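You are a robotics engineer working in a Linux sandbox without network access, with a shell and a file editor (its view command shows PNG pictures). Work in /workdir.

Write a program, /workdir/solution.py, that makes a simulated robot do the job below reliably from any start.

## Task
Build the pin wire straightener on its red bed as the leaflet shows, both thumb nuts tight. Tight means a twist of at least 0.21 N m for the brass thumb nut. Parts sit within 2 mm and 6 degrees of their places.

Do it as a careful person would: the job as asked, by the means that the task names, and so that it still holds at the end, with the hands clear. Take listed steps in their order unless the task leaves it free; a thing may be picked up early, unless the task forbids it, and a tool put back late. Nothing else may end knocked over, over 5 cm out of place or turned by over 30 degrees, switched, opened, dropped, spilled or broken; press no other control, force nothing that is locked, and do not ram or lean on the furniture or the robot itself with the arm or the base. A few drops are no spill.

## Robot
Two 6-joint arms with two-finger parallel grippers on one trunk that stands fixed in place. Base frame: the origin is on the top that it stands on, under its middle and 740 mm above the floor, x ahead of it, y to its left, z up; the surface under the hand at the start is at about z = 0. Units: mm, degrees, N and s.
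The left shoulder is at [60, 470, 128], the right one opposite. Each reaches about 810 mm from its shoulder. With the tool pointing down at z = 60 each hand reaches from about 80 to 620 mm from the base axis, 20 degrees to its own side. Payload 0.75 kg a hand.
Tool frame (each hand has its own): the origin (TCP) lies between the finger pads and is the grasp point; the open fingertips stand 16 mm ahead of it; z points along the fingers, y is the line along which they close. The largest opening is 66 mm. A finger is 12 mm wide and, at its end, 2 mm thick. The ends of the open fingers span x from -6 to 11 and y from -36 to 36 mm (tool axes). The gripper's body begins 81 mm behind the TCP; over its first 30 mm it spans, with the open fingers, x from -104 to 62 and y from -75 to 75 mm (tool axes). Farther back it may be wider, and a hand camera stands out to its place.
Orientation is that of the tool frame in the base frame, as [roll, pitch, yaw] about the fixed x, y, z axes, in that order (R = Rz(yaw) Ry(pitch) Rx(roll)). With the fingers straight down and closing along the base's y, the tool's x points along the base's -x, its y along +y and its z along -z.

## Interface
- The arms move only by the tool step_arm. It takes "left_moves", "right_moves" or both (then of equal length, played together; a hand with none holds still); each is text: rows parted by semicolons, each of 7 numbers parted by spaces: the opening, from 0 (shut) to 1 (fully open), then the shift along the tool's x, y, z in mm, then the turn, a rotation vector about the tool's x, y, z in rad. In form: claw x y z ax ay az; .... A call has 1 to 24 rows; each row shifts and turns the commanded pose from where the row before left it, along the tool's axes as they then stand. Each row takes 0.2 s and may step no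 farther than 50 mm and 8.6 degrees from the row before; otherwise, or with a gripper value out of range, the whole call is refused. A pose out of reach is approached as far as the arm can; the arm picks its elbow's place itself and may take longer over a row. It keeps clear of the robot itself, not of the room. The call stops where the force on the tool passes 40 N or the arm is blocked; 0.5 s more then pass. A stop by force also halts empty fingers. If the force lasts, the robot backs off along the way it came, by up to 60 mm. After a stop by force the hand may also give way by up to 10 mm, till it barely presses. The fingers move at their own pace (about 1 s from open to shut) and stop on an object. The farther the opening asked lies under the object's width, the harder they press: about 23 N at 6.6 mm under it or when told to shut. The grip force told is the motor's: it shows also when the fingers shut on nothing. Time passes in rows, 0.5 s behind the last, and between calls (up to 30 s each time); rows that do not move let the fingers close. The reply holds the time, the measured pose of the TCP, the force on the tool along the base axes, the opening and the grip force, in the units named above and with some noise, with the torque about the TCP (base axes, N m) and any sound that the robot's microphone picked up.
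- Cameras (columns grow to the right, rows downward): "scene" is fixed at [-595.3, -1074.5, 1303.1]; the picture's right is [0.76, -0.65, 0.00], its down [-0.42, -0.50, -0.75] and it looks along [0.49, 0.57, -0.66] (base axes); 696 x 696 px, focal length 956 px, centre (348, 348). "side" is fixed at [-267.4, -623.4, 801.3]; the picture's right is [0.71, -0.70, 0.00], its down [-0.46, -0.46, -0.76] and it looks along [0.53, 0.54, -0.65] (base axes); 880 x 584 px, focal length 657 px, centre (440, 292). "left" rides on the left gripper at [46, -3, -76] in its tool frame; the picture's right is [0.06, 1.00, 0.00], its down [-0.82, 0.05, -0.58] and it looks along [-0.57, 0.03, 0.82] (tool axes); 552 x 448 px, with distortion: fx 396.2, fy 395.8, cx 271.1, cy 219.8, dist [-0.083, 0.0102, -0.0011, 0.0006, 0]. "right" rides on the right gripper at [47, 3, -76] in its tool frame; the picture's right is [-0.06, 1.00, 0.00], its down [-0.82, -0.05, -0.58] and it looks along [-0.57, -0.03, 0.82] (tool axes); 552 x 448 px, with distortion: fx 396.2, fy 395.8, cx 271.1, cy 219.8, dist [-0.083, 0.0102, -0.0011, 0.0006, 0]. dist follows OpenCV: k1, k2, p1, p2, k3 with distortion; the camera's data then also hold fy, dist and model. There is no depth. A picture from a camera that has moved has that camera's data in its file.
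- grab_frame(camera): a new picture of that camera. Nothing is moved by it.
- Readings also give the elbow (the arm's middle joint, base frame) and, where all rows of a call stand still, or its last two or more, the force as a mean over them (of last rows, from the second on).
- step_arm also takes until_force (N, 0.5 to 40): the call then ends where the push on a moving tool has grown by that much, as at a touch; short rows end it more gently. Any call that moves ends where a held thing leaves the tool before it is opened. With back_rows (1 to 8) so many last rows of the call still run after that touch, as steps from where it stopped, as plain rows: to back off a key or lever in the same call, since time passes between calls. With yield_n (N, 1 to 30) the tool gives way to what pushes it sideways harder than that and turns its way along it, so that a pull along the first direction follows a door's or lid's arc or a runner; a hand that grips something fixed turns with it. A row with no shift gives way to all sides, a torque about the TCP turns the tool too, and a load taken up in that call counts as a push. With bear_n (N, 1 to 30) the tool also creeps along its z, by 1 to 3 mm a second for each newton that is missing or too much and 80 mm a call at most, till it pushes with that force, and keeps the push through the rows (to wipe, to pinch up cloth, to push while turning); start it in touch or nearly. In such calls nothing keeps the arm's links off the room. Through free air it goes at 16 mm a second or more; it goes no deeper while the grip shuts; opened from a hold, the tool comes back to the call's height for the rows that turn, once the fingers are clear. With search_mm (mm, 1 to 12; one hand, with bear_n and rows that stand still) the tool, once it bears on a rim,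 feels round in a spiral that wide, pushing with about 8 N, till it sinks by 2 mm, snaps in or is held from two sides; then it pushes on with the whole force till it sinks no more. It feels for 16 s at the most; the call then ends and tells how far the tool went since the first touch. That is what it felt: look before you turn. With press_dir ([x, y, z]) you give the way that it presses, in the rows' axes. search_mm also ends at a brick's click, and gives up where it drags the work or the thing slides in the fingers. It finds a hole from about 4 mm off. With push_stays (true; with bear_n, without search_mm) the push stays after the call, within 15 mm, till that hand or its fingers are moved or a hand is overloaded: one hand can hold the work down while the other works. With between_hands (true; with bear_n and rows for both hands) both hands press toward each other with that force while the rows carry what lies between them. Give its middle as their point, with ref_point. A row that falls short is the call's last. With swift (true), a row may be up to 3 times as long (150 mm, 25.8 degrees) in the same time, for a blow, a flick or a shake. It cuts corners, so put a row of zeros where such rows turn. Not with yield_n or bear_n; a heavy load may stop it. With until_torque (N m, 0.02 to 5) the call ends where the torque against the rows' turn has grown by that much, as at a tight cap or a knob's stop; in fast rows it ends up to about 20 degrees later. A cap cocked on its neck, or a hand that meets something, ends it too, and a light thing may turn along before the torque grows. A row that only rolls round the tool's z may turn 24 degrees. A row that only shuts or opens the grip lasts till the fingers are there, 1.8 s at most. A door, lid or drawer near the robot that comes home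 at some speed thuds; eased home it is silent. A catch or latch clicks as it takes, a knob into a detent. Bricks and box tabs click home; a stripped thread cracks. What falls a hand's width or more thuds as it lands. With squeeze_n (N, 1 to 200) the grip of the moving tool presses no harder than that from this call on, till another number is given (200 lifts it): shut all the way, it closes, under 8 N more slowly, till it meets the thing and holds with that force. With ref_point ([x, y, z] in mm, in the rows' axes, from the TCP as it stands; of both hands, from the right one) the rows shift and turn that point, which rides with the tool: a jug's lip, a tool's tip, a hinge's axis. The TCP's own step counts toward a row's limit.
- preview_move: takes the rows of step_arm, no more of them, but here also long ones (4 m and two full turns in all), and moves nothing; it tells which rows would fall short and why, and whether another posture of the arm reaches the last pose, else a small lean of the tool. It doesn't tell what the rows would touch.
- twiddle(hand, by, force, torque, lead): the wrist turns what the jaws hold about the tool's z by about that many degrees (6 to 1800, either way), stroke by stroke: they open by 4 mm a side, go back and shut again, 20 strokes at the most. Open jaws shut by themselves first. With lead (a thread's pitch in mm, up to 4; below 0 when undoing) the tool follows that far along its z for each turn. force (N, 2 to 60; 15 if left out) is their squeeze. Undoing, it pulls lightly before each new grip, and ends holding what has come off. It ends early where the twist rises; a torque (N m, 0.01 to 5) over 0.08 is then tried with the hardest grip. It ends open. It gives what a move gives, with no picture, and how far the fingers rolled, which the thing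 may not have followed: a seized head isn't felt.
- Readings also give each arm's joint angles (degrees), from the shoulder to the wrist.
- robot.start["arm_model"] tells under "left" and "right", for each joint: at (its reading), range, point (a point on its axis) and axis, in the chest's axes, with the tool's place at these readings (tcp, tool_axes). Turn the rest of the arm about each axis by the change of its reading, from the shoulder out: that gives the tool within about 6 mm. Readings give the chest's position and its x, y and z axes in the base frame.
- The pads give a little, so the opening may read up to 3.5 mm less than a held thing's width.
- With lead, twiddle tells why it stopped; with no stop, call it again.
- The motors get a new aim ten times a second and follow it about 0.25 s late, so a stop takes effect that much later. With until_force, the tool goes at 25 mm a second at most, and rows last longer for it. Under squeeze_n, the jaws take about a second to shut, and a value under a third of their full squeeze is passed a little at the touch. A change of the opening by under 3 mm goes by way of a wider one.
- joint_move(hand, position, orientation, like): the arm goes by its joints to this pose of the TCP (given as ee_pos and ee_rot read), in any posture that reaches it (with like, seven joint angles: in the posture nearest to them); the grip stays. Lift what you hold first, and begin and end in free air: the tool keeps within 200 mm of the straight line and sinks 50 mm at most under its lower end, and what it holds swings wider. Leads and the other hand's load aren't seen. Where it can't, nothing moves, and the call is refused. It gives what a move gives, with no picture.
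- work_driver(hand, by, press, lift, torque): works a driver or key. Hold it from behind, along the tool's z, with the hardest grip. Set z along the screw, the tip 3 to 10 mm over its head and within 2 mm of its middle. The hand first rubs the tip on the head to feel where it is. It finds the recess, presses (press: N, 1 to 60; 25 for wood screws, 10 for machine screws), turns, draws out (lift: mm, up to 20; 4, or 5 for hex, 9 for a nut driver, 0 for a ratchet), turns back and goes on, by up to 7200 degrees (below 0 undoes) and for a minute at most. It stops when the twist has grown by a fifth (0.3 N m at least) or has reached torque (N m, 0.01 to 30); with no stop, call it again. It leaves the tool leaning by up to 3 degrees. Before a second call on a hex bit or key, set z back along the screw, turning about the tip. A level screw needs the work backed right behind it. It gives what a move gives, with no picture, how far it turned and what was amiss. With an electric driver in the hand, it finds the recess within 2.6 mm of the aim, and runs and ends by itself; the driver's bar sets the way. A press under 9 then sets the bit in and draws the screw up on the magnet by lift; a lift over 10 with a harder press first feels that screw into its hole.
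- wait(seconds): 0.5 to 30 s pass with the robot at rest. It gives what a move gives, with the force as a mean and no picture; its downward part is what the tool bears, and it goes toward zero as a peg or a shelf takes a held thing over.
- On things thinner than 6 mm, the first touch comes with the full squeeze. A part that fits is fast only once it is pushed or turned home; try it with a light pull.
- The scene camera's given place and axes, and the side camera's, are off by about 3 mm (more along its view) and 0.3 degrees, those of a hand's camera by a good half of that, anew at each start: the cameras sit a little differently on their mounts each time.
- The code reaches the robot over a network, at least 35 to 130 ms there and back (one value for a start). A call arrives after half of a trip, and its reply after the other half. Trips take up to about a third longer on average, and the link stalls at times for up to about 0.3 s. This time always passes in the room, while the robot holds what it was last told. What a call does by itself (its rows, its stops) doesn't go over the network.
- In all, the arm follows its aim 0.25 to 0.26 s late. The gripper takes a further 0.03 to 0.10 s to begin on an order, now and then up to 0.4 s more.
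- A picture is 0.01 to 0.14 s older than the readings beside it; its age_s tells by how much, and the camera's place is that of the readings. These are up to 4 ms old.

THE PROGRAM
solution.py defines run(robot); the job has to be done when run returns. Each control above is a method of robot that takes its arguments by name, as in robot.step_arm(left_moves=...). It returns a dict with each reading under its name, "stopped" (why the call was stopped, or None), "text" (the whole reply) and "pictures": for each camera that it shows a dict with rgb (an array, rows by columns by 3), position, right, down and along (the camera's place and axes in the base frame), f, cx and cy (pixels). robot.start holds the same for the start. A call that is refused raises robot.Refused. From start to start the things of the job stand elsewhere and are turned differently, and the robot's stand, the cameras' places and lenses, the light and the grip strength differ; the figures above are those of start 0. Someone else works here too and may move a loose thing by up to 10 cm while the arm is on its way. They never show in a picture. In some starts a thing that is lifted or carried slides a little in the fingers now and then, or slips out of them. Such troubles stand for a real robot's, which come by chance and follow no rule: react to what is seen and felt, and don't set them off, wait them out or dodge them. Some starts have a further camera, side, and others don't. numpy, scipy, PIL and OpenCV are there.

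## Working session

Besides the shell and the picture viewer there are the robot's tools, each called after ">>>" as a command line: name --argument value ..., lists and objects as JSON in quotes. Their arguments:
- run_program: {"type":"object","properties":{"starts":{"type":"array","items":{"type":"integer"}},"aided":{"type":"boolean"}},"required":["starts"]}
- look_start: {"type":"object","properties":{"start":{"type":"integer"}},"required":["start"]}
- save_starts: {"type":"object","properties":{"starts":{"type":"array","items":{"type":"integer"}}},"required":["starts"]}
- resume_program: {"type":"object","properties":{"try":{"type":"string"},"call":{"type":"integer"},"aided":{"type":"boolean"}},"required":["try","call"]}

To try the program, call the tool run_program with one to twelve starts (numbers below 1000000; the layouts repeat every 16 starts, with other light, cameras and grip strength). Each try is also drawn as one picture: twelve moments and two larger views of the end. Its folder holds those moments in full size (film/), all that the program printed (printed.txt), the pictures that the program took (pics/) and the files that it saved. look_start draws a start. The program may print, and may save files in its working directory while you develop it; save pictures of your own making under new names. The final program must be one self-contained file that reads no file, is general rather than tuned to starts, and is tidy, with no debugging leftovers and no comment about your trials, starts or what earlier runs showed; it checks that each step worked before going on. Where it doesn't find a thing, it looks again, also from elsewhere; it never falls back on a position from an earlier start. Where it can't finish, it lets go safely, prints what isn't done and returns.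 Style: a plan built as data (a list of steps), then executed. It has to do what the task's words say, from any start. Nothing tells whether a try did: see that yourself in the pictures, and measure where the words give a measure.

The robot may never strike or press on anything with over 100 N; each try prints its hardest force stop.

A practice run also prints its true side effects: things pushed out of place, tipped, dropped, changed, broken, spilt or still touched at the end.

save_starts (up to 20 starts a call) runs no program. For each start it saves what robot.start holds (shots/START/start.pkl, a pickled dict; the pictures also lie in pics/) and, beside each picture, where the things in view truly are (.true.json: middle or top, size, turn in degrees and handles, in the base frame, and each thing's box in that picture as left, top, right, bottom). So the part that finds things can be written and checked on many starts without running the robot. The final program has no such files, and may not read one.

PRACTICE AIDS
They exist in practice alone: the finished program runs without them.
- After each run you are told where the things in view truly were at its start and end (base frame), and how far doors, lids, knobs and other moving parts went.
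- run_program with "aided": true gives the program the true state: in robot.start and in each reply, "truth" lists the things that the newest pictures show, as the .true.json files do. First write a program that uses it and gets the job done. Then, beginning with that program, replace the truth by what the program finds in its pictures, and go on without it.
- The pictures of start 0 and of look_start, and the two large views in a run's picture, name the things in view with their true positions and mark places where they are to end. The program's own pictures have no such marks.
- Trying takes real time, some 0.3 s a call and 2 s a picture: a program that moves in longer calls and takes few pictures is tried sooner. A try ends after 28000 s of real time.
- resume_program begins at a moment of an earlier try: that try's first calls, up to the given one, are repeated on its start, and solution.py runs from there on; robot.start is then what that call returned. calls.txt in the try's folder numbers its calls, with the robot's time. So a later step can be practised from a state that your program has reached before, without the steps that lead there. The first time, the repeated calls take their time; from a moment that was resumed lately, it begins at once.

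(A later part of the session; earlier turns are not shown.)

>>> run_program --starts '[112,106,111]' --aided true

```text
start 112: the program ran to its end; ended at 686 s after 542 calls; force stops 0; side effects: none; picture: runs/022_start112/film.png
truly, at the start (base frame, mm): roller axle middle [330.0, 374.0, 34.0], turned -90.0 degrees; brass spacer middle [195.0, 316.0, 5.0], turned -106.0 degrees; grooved roller middle [185.0, -158.0, 9.0], turned -65.0 degrees; roller axle middle [330.0, 332.0, 34.0], turned -90.0 degrees; brass spacer middle [183.0, 76.0, 5.0], turned -138.0 degrees; grooved roller middle [421.0, -298.0, 9.0], turned 11.0 degrees; roller axle middle [330.0, 290.0, 34.0], turned -90.0 degrees; brass spacer middle [80.0, 233.0, 5.0], turned -74.0 degrees; grooved roller middle [98.0, -321.0, 9.0], turned 170.0 degrees; roller axle middle [330.0, 248.0, 34.0], turned -90.0 degrees; brass spacer middle [271.0, 338.0, 5.0], turned 104.0 degrees; grooved roller middle [218.0, -348.0, 9.0], turned -75.0 degrees; roller axle middle [330.0, 206.0, 34.0], turned -90.0 degrees; brass spacer middle [345.0, 60.0, 5.0], turned -140.0 degrees; grooved roller middle [110.0, -16.0, 9.0], turned 1.0 degrees; black bridge plate middle [350.0, -280.0, 21.0], turned -90.0 degrees
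truly, at the end (base frame, mm): roller axle middle [330.0, 374.0, 34.0], turned -90.0 degrees; brass spacer middle [195.0, 316.0, 5.0], turned -106.0 degrees; grooved roller middle [185.0, -158.0, 9.0], turned -65.0 degrees; roller axle middle [330.0, 332.0, 34.0], turned -90.0 degrees; brass spacer middle [183.0, 76.0, 5.0], turned -138.0 degrees; grooved roller middle [421.0, -298.0, 9.0], turned 11.0 degrees; roller axle middle [330.0, 290.0, 34.0], turned -90.0 degrees; brass spacer middle [80.0, 233.0, 5.0], turned -74.0 degrees; grooved roller middle [98.0, -321.0, 9.0], turned 170.0 degrees; roller axle middle [330.0, 248.0, 34.0], turned -90.0 degrees; brass spacer middle [271.0, 338.0, 5.0], turned 104.0 degrees; grooved roller middle [218.0, -348.0, 9.0], turned -75.0 degrees; roller axle middle [330.0, 206.0, 34.0], turned -90.0 degrees; brass spacer middle [345.0, 60.0, 5.0], turned -140.0 degrees; grooved roller middle [110.0, -16.0, 9.0], turned 1.0 degrees; black bridge plate middle [280.0, 11.0, 51.0], turned -90.0 degrees

start 106: the program ran to its end; ended at 630 s after 518 calls; force stops 0; side effects: none; picture: runs/022_start106/film.png
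truly, at the start (base frame, mm): roller axle middle [380.0, 324.0, 34.0], turned -90.0 degrees; brass spacer middle [354.0, 110.0, 5.0], turned -43.0 degrees; grooved roller middle [153.0, 4.0, 9.0], turned -82.0 degrees; roller axle middle [380.0, 282.0, 34.0], turned -90.0 degrees; brass spacer middle [277.0, 202.0, 5.0], turned 49.0 degrees; grooved roller middle [179.0, -98.0, 9.0], turned 101.0 degrees; roller axle middle [380.0, 240.0, 34.0], turned -90.0 degrees; brass spacer middle [418.0, 159.0, 5.0], turned -81.0 degrees; grooved roller middle [229.0, -295.0, 9.0], turned -12.0 degrees; roller axle middle [380.0, 198.0, 34.0], turned -90.0 degrees; brass spacer middle [262.0, -135.0, 5.0], turned -66.0 degrees; grooved roller middle [324.0, -278.0, 9.0], turned 89.0 degrees; roller axle middle [380.0, 156.0, 34.0], turned -90.0 degrees; brass spacer middle [201.0, 179.0, 5.0], turned -77.0 degrees; grooved roller middle [485.0, -306.0, 9.0], turned 84.0 degrees; black bridge plate middle [400.0, -330.0, 21.0], turned -90.0 degrees
truly, at the end (base frame, mm): roller axle middle [380.0, 324.0, 34.0], turned -90.0 degrees; brass spacer middle [354.0, 110.0, 5.0], turned -43.0 degrees; grooved roller middle [153.0, 4.0, 9.0], turned -82.0 degrees; roller axle middle [380.0, 282.0, 34.0], turned -90.0 degrees; brass spacer middle [277.0, 202.0, 5.0], turned 49.0 degrees; grooved roller middle [179.0, -98.0, 9.0], turned 101.0 degrees; roller axle middle [380.0, 240.0, 34.0], turned -90.0 degrees; brass spacer middle [418.0, 159.0, 5.0], turned -81.0 degrees; grooved roller middle [229.0, -295.0, 9.0], turned -12.0 degrees; roller axle middle [380.0, 198.0, 34.0], turned -90.0 degrees; brass spacer middle [262.0, -135.0, 5.0], turned -66.0 degrees; grooved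 roller middle [324.0, -278.0, 9.0], turned 89.0 degrees; roller axle middle [380.0, 156.0, 34.0], turned -90.0 degrees; brass spacer middle [201.0, 179.0, 5.0], turned -77.0 degrees; grooved roller middle [485.0, -306.0, 9.0], turned 84.0 degrees; black bridge plate middle [330.0, -39.0, 51.0], turned -90.0 degrees

start 111: the program ran to its end; ended at 710 s after 573 calls; force stops 0; side effects: none; picture: runs/022_start111/film.png
truly, at the start (base frame, mm): roller axle middle [380.0, 374.0, 34.0], turned -90.0 degrees; brass spacer middle [225.0, 58.0, 5.0], turned -146.0 degrees; grooved roller middle [121.0, 1.0, 9.0], turned 15.0 degrees; roller axle middle [380.0, 332.0, 34.0], turned -90.0 degrees; brass spacer middle [238.0, 430.0, 5.0], turned -53.0 degrees; grooved roller middle [257.0, -293.0, 9.0], turned 80.0 degrees; roller axle middle [380.0, 290.0, 34.0], turned -90.0 degrees; brass spacer middle [392.0, 157.0, 5.0], turned 172.0 degrees; grooved roller middle [443.0, -37.0, 9.0], turned 32.0 degrees; roller axle middle [380.0, 248.0, 34.0], turned -90.0 degrees; brass spacer middle [423.0, 206.0, 5.0], turned -65.0 degrees; grooved roller middle [224.0, -12.0, 9.0], turned -50.0 degrees; roller axle middle [380.0, 206.0, 34.0], turned -90.0 degrees; brass spacer middle [274.0, 250.0, 5.0], turned -173.0 degrees; grooved roller middle [534.0, -251.0, 9.0], turned 117.0 degrees; black bridge plate middle [400.0, -280.0, 21.0], turned -90.0 degrees
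truly, at the end (base frame, mm): roller axle middle [380.0, 374.0, 34.0], turned -90.0 degrees; brass spacer middle [225.0, 58.0, 5.0], turned -146.0 degrees; grooved roller middle [121.0, 1.0, 9.0], turned 15.0 degrees; roller axle middle [380.0, 332.0, 34.0], turned -90.0 degrees; brass spacer middle [238.0, 430.0, 5.0], turned -53.0 degrees; grooved roller middle [257.0, -293.0, 9.0], turned 80.0 degrees; roller axle middle [380.0, 290.0, 34.0], turned -90.0 degrees; brass spacer middle [392.0, 157.0, 5.0], turned 172.0 degrees; grooved roller middle [443.0, -37.0, 9.0], turned 32.0 degrees; roller axle middle [380.0, 248.0, 34.0], turned -90.0 degrees; brass spacer middle [423.0, 206.0, 5.0], turned -65.0 degrees; grooved roller middle [224.0, -12.0, 9.0], turned -50.0 degrees; roller axle middle [380.0, 206.0, 34.0], turned -90.0 degrees; brass spacer middle [274.0, 250.0, 5.0], turned -173.0 degrees; grooved roller middle [534.0, -251.0, 9.0], turned 117.0 degrees; black bridge plate middle [330.0, 11.0, 51.0], turned -90.0 degrees
```

```bash
cd /workdir/runs; for k in 112 106 111; do echo == $k; grep -E "TEST|tighten |TROUBLE|Error" 022_start$k/out.txt | cut -c1-200; done; grep -A1 -m2 "until_torque.: 0.2" 022_start112/out.txt | cut -c1-330
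```

```text
== 112
[269 371]    tighten -100.83 [0.05 0.17 0.15 0.21 0.27 0.08 0.1  0.06 0.1  0.17 0.19 0.23 0.32 0.38 0.4 ] 22.0
[276 378] TEST angle ['roller axle', 'brass spacer', 'grooved roller', 'roller axle', 'brass spacer', 'grooved roller', 'roller axle', 'brass spacer', 'grooved roller', 'roller axle', 'brass spacer', 
[288 388] TEST 0.21 1 stop True dq 0.77 M 0.04 -0.07 -0.01 grip 22.1 ['roller axle', 'brass spacer', 'grooved roller', 'roller axle', 'brass spacer', 'grooved roller', 'roller axle', 'brass spacer', '
[295 395] TEST 0.25 1 stop True dq 0.88 M 0.03 -0.02 -0.07 grip 21.7 ['roller axle', 'brass spacer', 'grooved roller', 'roller axle', 'brass spacer', 'grooved roller', 'roller axle', 'brass spacer', '
[303 408] TEST 0.3 1 stop False dq 21.65 M 0.0 0.19 0.17 grip 22.1 ['roller axle', 'brass spacer', 'grooved roller', 'roller axle', 'brass spacer', 'grooved roller', 'roller axle', 'brass spacer', 'gr
[312 415] TEST 0.1 -1 stop True dq -0.58 M 0.02 0.15 0.08 grip 21.9 ['roller axle', 'brass spacer', 'grooved roller', 'roller axle', 'brass spacer', 'grooved roller', 'roller axle', 'brass spacer', 'g
[324 426] TEST 0.15 -1 stop True dq -1.61 M 0.0 0.05 0.06 grip 21.8 ['roller axle', 'brass spacer', 'grooved roller', 'roller axle', 'brass spacer', 'grooved roller', 'roller axle', 'brass spacer', 'g
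[331 432] TEST 0.2 -1 stop True dq -1.86 M 0.01 -0.01 0.0 grip 21.7 ['roller axle', 'brass spacer', 'grooved roller', 'roller axle', 'brass spacer', 'grooved roller', 'roller axle', 'brass spacer', 'g
[338 440] TEST 0.25 -1 stop True dq -2.28 M -0.02 0.0 -0.02 grip 22.2 ['roller axle', 'brass spacer', 'grooved roller', 'roller axle', 'brass spacer', 'grooved roller', 'roller axle', 'brass spacer', 
[476 609]    tighten -84.54 [0.19 0.22 0.23 0.24 0.27 0.25 0.25 0.23 0.14 0.26 0.08 0.15 0.16 0.2  0.23 0.03 0.27 0.38 0.4  0.23 0.01 0.01] 22.2
[483 616] TEST angle ['roller axle', 'brass spacer', 'grooved roller', 'roller axle', 'brass spacer', 'grooved roller', 'roller axle', 'brass spacer', 'grooved roller', 'roller axle', 'brass spacer', 
[497 628] TEST 0.21 1 stop True dq 2.84 M 0.01 -0.01 -0.05 grip 22.1 ['roller axle', 'brass spacer', 'grooved roller', 'roller axle', 'brass spacer', 'grooved roller', 'roller axle', 'brass spacer', '
[504 634] TEST 0.25 1 stop True dq 0.92 M -0.02 0.0 -0.05 grip 22.0 ['roller axle', 'brass spacer', 'grooved roller', 'roller axle', 'brass spacer', 'grooved roller', 'roller axle', 'brass spacer', 'g
[511 648] TEST 0.3 1 stop False dq 21.12 M 0.02 0.26 0.26 grip 21.6 ['roller axle', 'brass spacer', 'grooved roller', 'roller axle', 'brass spacer', 'grooved roller', 'roller axle', 'brass spacer', 'g
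[519 655] TEST 0.1 -1 stop True dq -0.49 M 0.02 0.05 0.04 grip 22.0 ['roller axle', 'brass spacer', 'grooved roller', 'roller axle', 'brass spacer', 'grooved roller', 'roller axle', 'brass spacer', 'g
[526 661] TEST 0.15 -1 stop True dq -0.68 M 0.0 0.12 0.09 grip 22.4 ['roller axle', 'brass spacer', 'grooved roller', 'roller axle', 'brass spacer', 'grooved roller', 'roller axle', 'brass spacer', 'g
[533 673] TEST 0.2 -1 stop False dq -21.25 M -0.02 -0.23 -0.21 grip 21.6 ['roller axle', 'brass spacer', 'grooved roller', 'roller axle', 'brass spacer', 'grooved roller', 'roller axle', 'brass spacer
[540 680] TEST 0.25 -1 stop True dq -2.57 M 0.01 0.05 0.02 grip 22.2 ['roller axle', 'brass spacer', 'grooved roller', 'roller axle', 'brass spacer', 'grooved roller', 'roller axle', 'brass spacer', '
== 106
[255 329]    tighten -86.67 [-0.02  0.24  0.29  0.32  0.35  0.32  0.32  0.28  0.28  0.27  0.2   0.2   0.16  0.15  0.15  0.11  0.14  0.19  0.25  0.28  0.44  0.41] 22.8
[262 336] TEST angle ['roller axle', 'brass spacer', 'grooved roller', 'roller axle', 'brass spacer', 'grooved roller', 'roller axle', 'brass spacer', 'grooved roller', 'roller axle', 'brass spacer', 
[275 347] TEST 0.21 1 stop True dq 0.7 M -0.02 0.02 -0.03 grip 23.1 ['roller axle', 'brass spacer', 'grooved roller', 'roller axle', 'brass spacer', 'grooved roller', 'roller axle', 'brass spacer', 'g
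[282 354] TEST 0.25 1 stop True dq 0.78 M -0.01 -0.05 -0.03 grip 23.4 ['roller axle', 'brass spacer', 'grooved roller', 'roller axle', 'brass spacer', 'grooved roller', 'roller axle', 'brass spacer', 
[289 360] TEST 0.3 1 stop True dq 1.41 M -0.04 -0.02 -0.01 grip 23.0 ['roller axle', 'brass spacer', 'grooved roller', 'roller axle', 'brass spacer', 'grooved roller', 'roller axle', 'brass spacer', '
[296 366] TEST 0.1 -1 stop True dq -0.5 M 0.04 0.07 0.02 grip 23.1 ['roller axle', 'brass spacer', 'grooved roller', 'roller axle', 'brass spacer', 'grooved roller', 'roller axle', 'brass spacer', 'gr
[303 373] TEST 0.15 -1 stop True dq -1.0 M -0.02 0.08 0.07 grip 22.8 ['roller axle', 'brass spacer', 'grooved roller', 'roller axle', 'brass spacer', 'grooved roller', 'roller axle', 'brass spacer', '
[310 379] TEST 0.2 -1 stop True dq -1.29 M 0.02 0.08 0.05 grip 22.7 ['roller axle', 'brass spacer', 'grooved roller', 'roller axle', 'brass spacer', 'grooved roller', 'roller axle', 'brass spacer', 'g
[317 386] TEST 0.25 -1 stop True dq -1.7 M 0.02 -0.01 0.01 grip 22.9 ['roller axle', 'brass spacer', 'grooved roller', 'roller axle', 'brass spacer', 'grooved roller', 'roller axle', 'brass spacer', '
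[453 559]    tighten -83.12 [0.07 0.31 0.28 0.34 0.32 0.35 0.38 0.31 0.33 0.29 0.28 0.25 0.26 0.21 0.18 0.13 0.14 0.11 0.12 0.18 0.26 0.31] 22.5
[460 566] TEST angle ['roller axle', 'brass spacer', 'grooved roller', 'roller axle', 'brass spacer', 'grooved roller', 'roller axle', 'brass spacer', 'grooved roller', 'roller axle', 'brass spacer', 
[472 580] TEST 0.21 1 stop True dq 5.12 M -0.02 0.01 0.01 grip 22.8 ['roller axle', 'brass spacer', 'grooved roller', 'roller axle', 'brass spacer', 'grooved roller', 'roller axle', 'brass spacer', 'g
[479 587] TEST 0.25 1 stop True dq 1.6 M 0.0 0.02 0.0 grip 22.9 ['roller axle', 'brass spacer', 'grooved roller', 'roller axle', 'brass spacer', 'grooved roller', 'roller axle', 'brass spacer', 'groov
[486 594] TEST 0.3 1 stop True dq 2.17 M 0.0 -0.06 -0.03 grip 23.0 ['roller axle', 'brass spacer', 'grooved roller', 'roller axle', 'brass spacer', 'grooved roller', 'roller axle', 'brass spacer', 'gr
[493 602] TEST 0.1 -1 stop True dq -0.82 M 0.04 -0.02 0.08 grip 23.3 ['roller axle', 'brass spacer', 'grooved roller', 'roller axle', 'brass spacer', 'grooved roller', 'roller axle', 'brass spacer', '
[500 608] TEST 0.15 -1 stop True dq -1.32 M -0.01 0.07 0.07 grip 22.8 ['roller axle', 'brass spacer', 'grooved roller', 'roller axle', 'brass spacer', 'grooved roller', 'roller axle', 'brass spacer', 
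[507 616] TEST 0.2 -1 stop True dq -3.17 M 0.01 0.0 0.01 grip 23.0 ['roller axle', 'brass spacer', 'grooved roller', 'roller axle', 'brass spacer', 'grooved roller', 'roller axle', 'brass spacer', 'gr
[516 625] TEST 0.25 -1 stop True dq -2.65 M 0.01 0.05 0.0 grip 22.9 ['roller axle', 'brass spacer', 'grooved roller', 'roller axle', 'brass spacer', 'grooved roller', 'roller axle', 'brass spacer', 'g
== 111
[250 325]    tighten -127.27 [0.08 0.09 0.15 0.16 0.2  0.21 0.25 0.23 0.3  0.31 0.28 0.31 0.41 0.44] 33.1
[257 333] TEST angle ['roller axle', 'brass spacer', 'grooved roller', 'roller axle', 'brass spacer', 'grooved roller', 'roller axle', 'brass spacer', 'grooved roller', 'roller axle', 'brass spacer', 
[269 343] TEST 0.21 1 stop True dq 0.83 M 0.0 -0.05 -0.02 grip 32.7 ['roller axle', 'brass spacer', 'grooved roller', 'roller axle', 'brass spacer', 'grooved roller', 'roller axle', 'brass spacer', 'g
[276 349] TEST 0.25 1 stop True dq 0.51 M 0.03 -0.07 -0.03 grip 33.5 ['roller axle', 'brass spacer', 'grooved roller', 'roller axle', 'brass spacer', 'grooved roller', 'roller axle', 'brass spacer', '
[284 356] TEST 0.3 1 stop True dq 0.65 M -0.03 -0.06 -0.07 grip 33.3 ['roller axle', 'brass spacer', 'grooved roller', 'roller axle', 'brass spacer', 'grooved roller', 'roller axle', 'brass spacer', '
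[294 365] TEST 0.1 -1 stop True dq -1.25 M 0.0 0.15 0.17 grip 32.2 ['roller axle', 'brass spacer', 'grooved roller', 'roller axle', 'brass spacer', 'grooved roller', 'roller axle', 'brass spacer', 'gr
[301 373] TEST 0.15 -1 stop True dq -7.17 M 0.03 0.06 0.17 grip 32.9 ['roller axle', 'brass spacer', 'grooved roller', 'roller axle', 'brass spacer', 'grooved roller', 'roller axle', 'brass spacer', '
[310 385] TEST 0.2 -1 stop True dq -9.3 M 0.04 0.04 0.07 grip 32.8 ['roller axle', 'brass spacer', 'grooved roller', 'roller axle', 'brass spacer', 'grooved roller', 'roller axle', 'brass spacer', 'gr
[320 397] TEST 0.25 -1 stop True dq -11.37 M 0.03 0.01 0.04 grip 32.8 ['roller axle', 'brass spacer', 'grooved roller', 'roller axle', 'brass spacer', 'grooved roller', 'roller axle', 'brass spacer', 
[341 422] TROUBLE the thumb nut slipped out of the fingers
[510 646]    tighten -126.48 [0.05 0.24 0.23 0.28 0.33 0.34 0.39 0.37] 33.2
[517 654] TEST angle ['roller axle', 'brass spacer', 'grooved roller', 'roller axle', 'brass spacer', 'grooved roller', 'roller axle', 'brass spacer', 'grooved roller', 'roller axle', 'brass spacer', 
[529 664] TEST 0.21 1 stop True dq 0.31 M 0.0 0.01 0.0 grip 33.1 ['roller axle', 'brass spacer', 'grooved roller', 'roller axle', 'brass spacer', 'grooved roller', 'roller axle', 'brass spacer', 'groo
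[536 670] TEST 0.25 1 stop True dq 0.7 M -0.04 -0.04 -0.04 grip 33.2 ['roller axle', 'brass spacer', 'grooved roller', 'roller axle', 'brass spacer', 'grooved roller', 'roller axle', 'brass spacer', '
[543 676] TEST 0.3 1 stop True dq 0.77 M 0.04 -0.02 -0.04 grip 33.0 ['roller axle', 'brass spacer', 'grooved roller', 'roller axle', 'brass spacer', 'grooved roller', 'roller axle', 'brass spacer', 'g
[550 682] TEST 0.1 -1 stop True dq -0.59 M 0.02 0.06 0.08 grip 33.0 ['roller axle', 'brass spacer', 'grooved roller', 'roller axle', 'brass spacer', 'grooved roller', 'roller axle', 'brass spacer', 'g
[557 688] TEST 0.15 -1 stop True dq -0.99 M 0.02 0.11 0.13 grip 32.6 ['roller axle', 'brass spacer', 'grooved roller', 'roller axle', 'brass spacer', 'grooved roller', 'roller axle', 'brass spacer', '
[564 698] TEST 0.2 -1 stop True dq -10.5 M -0.02 -0.02 -0.02 grip 33.1 ['roller axle', 'brass spacer', 'grooved roller', 'roller axle', 'brass spacer', 'grooved roller', 'roller axle', 'brass spacer',
[571 705] TEST 0.25 -1 stop True dq -1.59 M -0.02 -0.01 0.01 grip 33.0 ['roller axle', 'brass spacer', 'grooved roller', 'roller axle', 'brass spacer', 'grooved roller', 'roller axle', 'brass spacer',
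[284 386]     > step_arm {'until_torque': 0.21} :: stopped in row 4 (right hand): the torque grew by the amount asked; the commanded pose is now the measured one
[288 388] TEST 0.21 1 stop True dq 0.77 M 0.04 -0.07 -0.01 grip 22.1 ['roller axle', 'brass spacer', 'grooved roller', 'roller axle', 'brass spacer', 'grooved roller', 'roller axle', 'brass spacer', 'grooved roller', 'roller axle', 'brass spacer', 'grooved roller', 'roller axle', 'brass spacer', 'grooved roller', 'black bridge p
--
[291 392]     > step_arm {'until_torque': 0.25} :: stopped in row 4 (right hand): the torque grew by the amount asked; the commanded pose is now the measured one
[295 395] TEST 0.25 1 stop True dq 0.88 M 0.03 -0.02 -0.07 grip 21.7 ['roller axle', 'brass spacer', 'grooved roller', 'roller axle', 'brass spacer', 'grooved roller', 'roller axle', 'brass spacer', 'grooved roller', 'roller axle', 'brass spacer', 'grooved roller', 'roller axle', 'brass spacer', 'grooved roller', 'black bridge p
```

```bash
cd /workdir && ls && wc -l src/*.py && cat build.sh
```

```text
__pycache__
build.sh
cal1.py
cal2.py
cal3.py
cal4.py
cal5.py
cal6.py
cal7.py
cal8.py
dev
ed.py
fr1.py
fr2.py
fr3.py
kin0.py
lm.pkl
mont.py
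obs_003_start0.pkl
obs_003_start4.pkl
obs_003_start9.pkl
old
pics
runs
shots
sol.py
solution.py
src
start0
top.py
v
   160 src/10_core.py
   149 src/15_view.py
   230 src/20_arm.py
   289 src/35_find.py
    65 src/37_calib.py
   259 src/40_bench.py
   326 src/50_survey.py
   516 src/60_build.py
    15 src/70_run.py
  2009 total
#!/bin/bash
cd /workdir; cat src/*.py "$@" > solution.py; python3 -m py_compile solution.py; cp solution.py sol.py
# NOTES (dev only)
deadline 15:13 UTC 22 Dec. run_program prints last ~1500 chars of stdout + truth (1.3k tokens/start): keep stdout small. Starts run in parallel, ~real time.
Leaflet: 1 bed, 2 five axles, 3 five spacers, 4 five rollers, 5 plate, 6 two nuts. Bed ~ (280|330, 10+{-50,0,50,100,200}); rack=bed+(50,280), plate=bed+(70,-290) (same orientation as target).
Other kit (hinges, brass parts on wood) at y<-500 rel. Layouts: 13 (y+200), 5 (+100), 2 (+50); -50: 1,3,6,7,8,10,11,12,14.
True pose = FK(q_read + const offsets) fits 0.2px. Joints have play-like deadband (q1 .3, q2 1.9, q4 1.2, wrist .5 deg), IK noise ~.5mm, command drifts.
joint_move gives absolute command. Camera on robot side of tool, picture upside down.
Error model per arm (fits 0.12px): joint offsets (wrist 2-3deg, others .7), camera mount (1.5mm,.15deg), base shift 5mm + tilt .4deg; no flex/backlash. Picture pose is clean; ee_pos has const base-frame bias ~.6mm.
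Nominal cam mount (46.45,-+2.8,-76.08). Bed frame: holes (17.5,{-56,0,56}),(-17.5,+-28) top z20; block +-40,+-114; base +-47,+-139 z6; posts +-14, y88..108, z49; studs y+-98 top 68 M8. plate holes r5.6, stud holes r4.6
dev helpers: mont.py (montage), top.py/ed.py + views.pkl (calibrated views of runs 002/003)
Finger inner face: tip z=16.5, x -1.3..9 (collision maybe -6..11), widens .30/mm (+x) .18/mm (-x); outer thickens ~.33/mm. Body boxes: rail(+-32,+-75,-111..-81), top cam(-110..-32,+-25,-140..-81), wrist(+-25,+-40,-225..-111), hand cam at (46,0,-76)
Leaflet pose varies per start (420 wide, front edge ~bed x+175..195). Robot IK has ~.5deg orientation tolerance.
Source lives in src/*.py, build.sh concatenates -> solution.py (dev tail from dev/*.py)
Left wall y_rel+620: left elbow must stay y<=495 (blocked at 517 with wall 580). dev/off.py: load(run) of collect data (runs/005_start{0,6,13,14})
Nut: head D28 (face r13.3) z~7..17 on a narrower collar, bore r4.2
files >40MB are lost on restart. dev/harness.py (LOG, keep_view, checkpoint/restore), build: ./build.sh dev/harness.py dev/t_all.py
```

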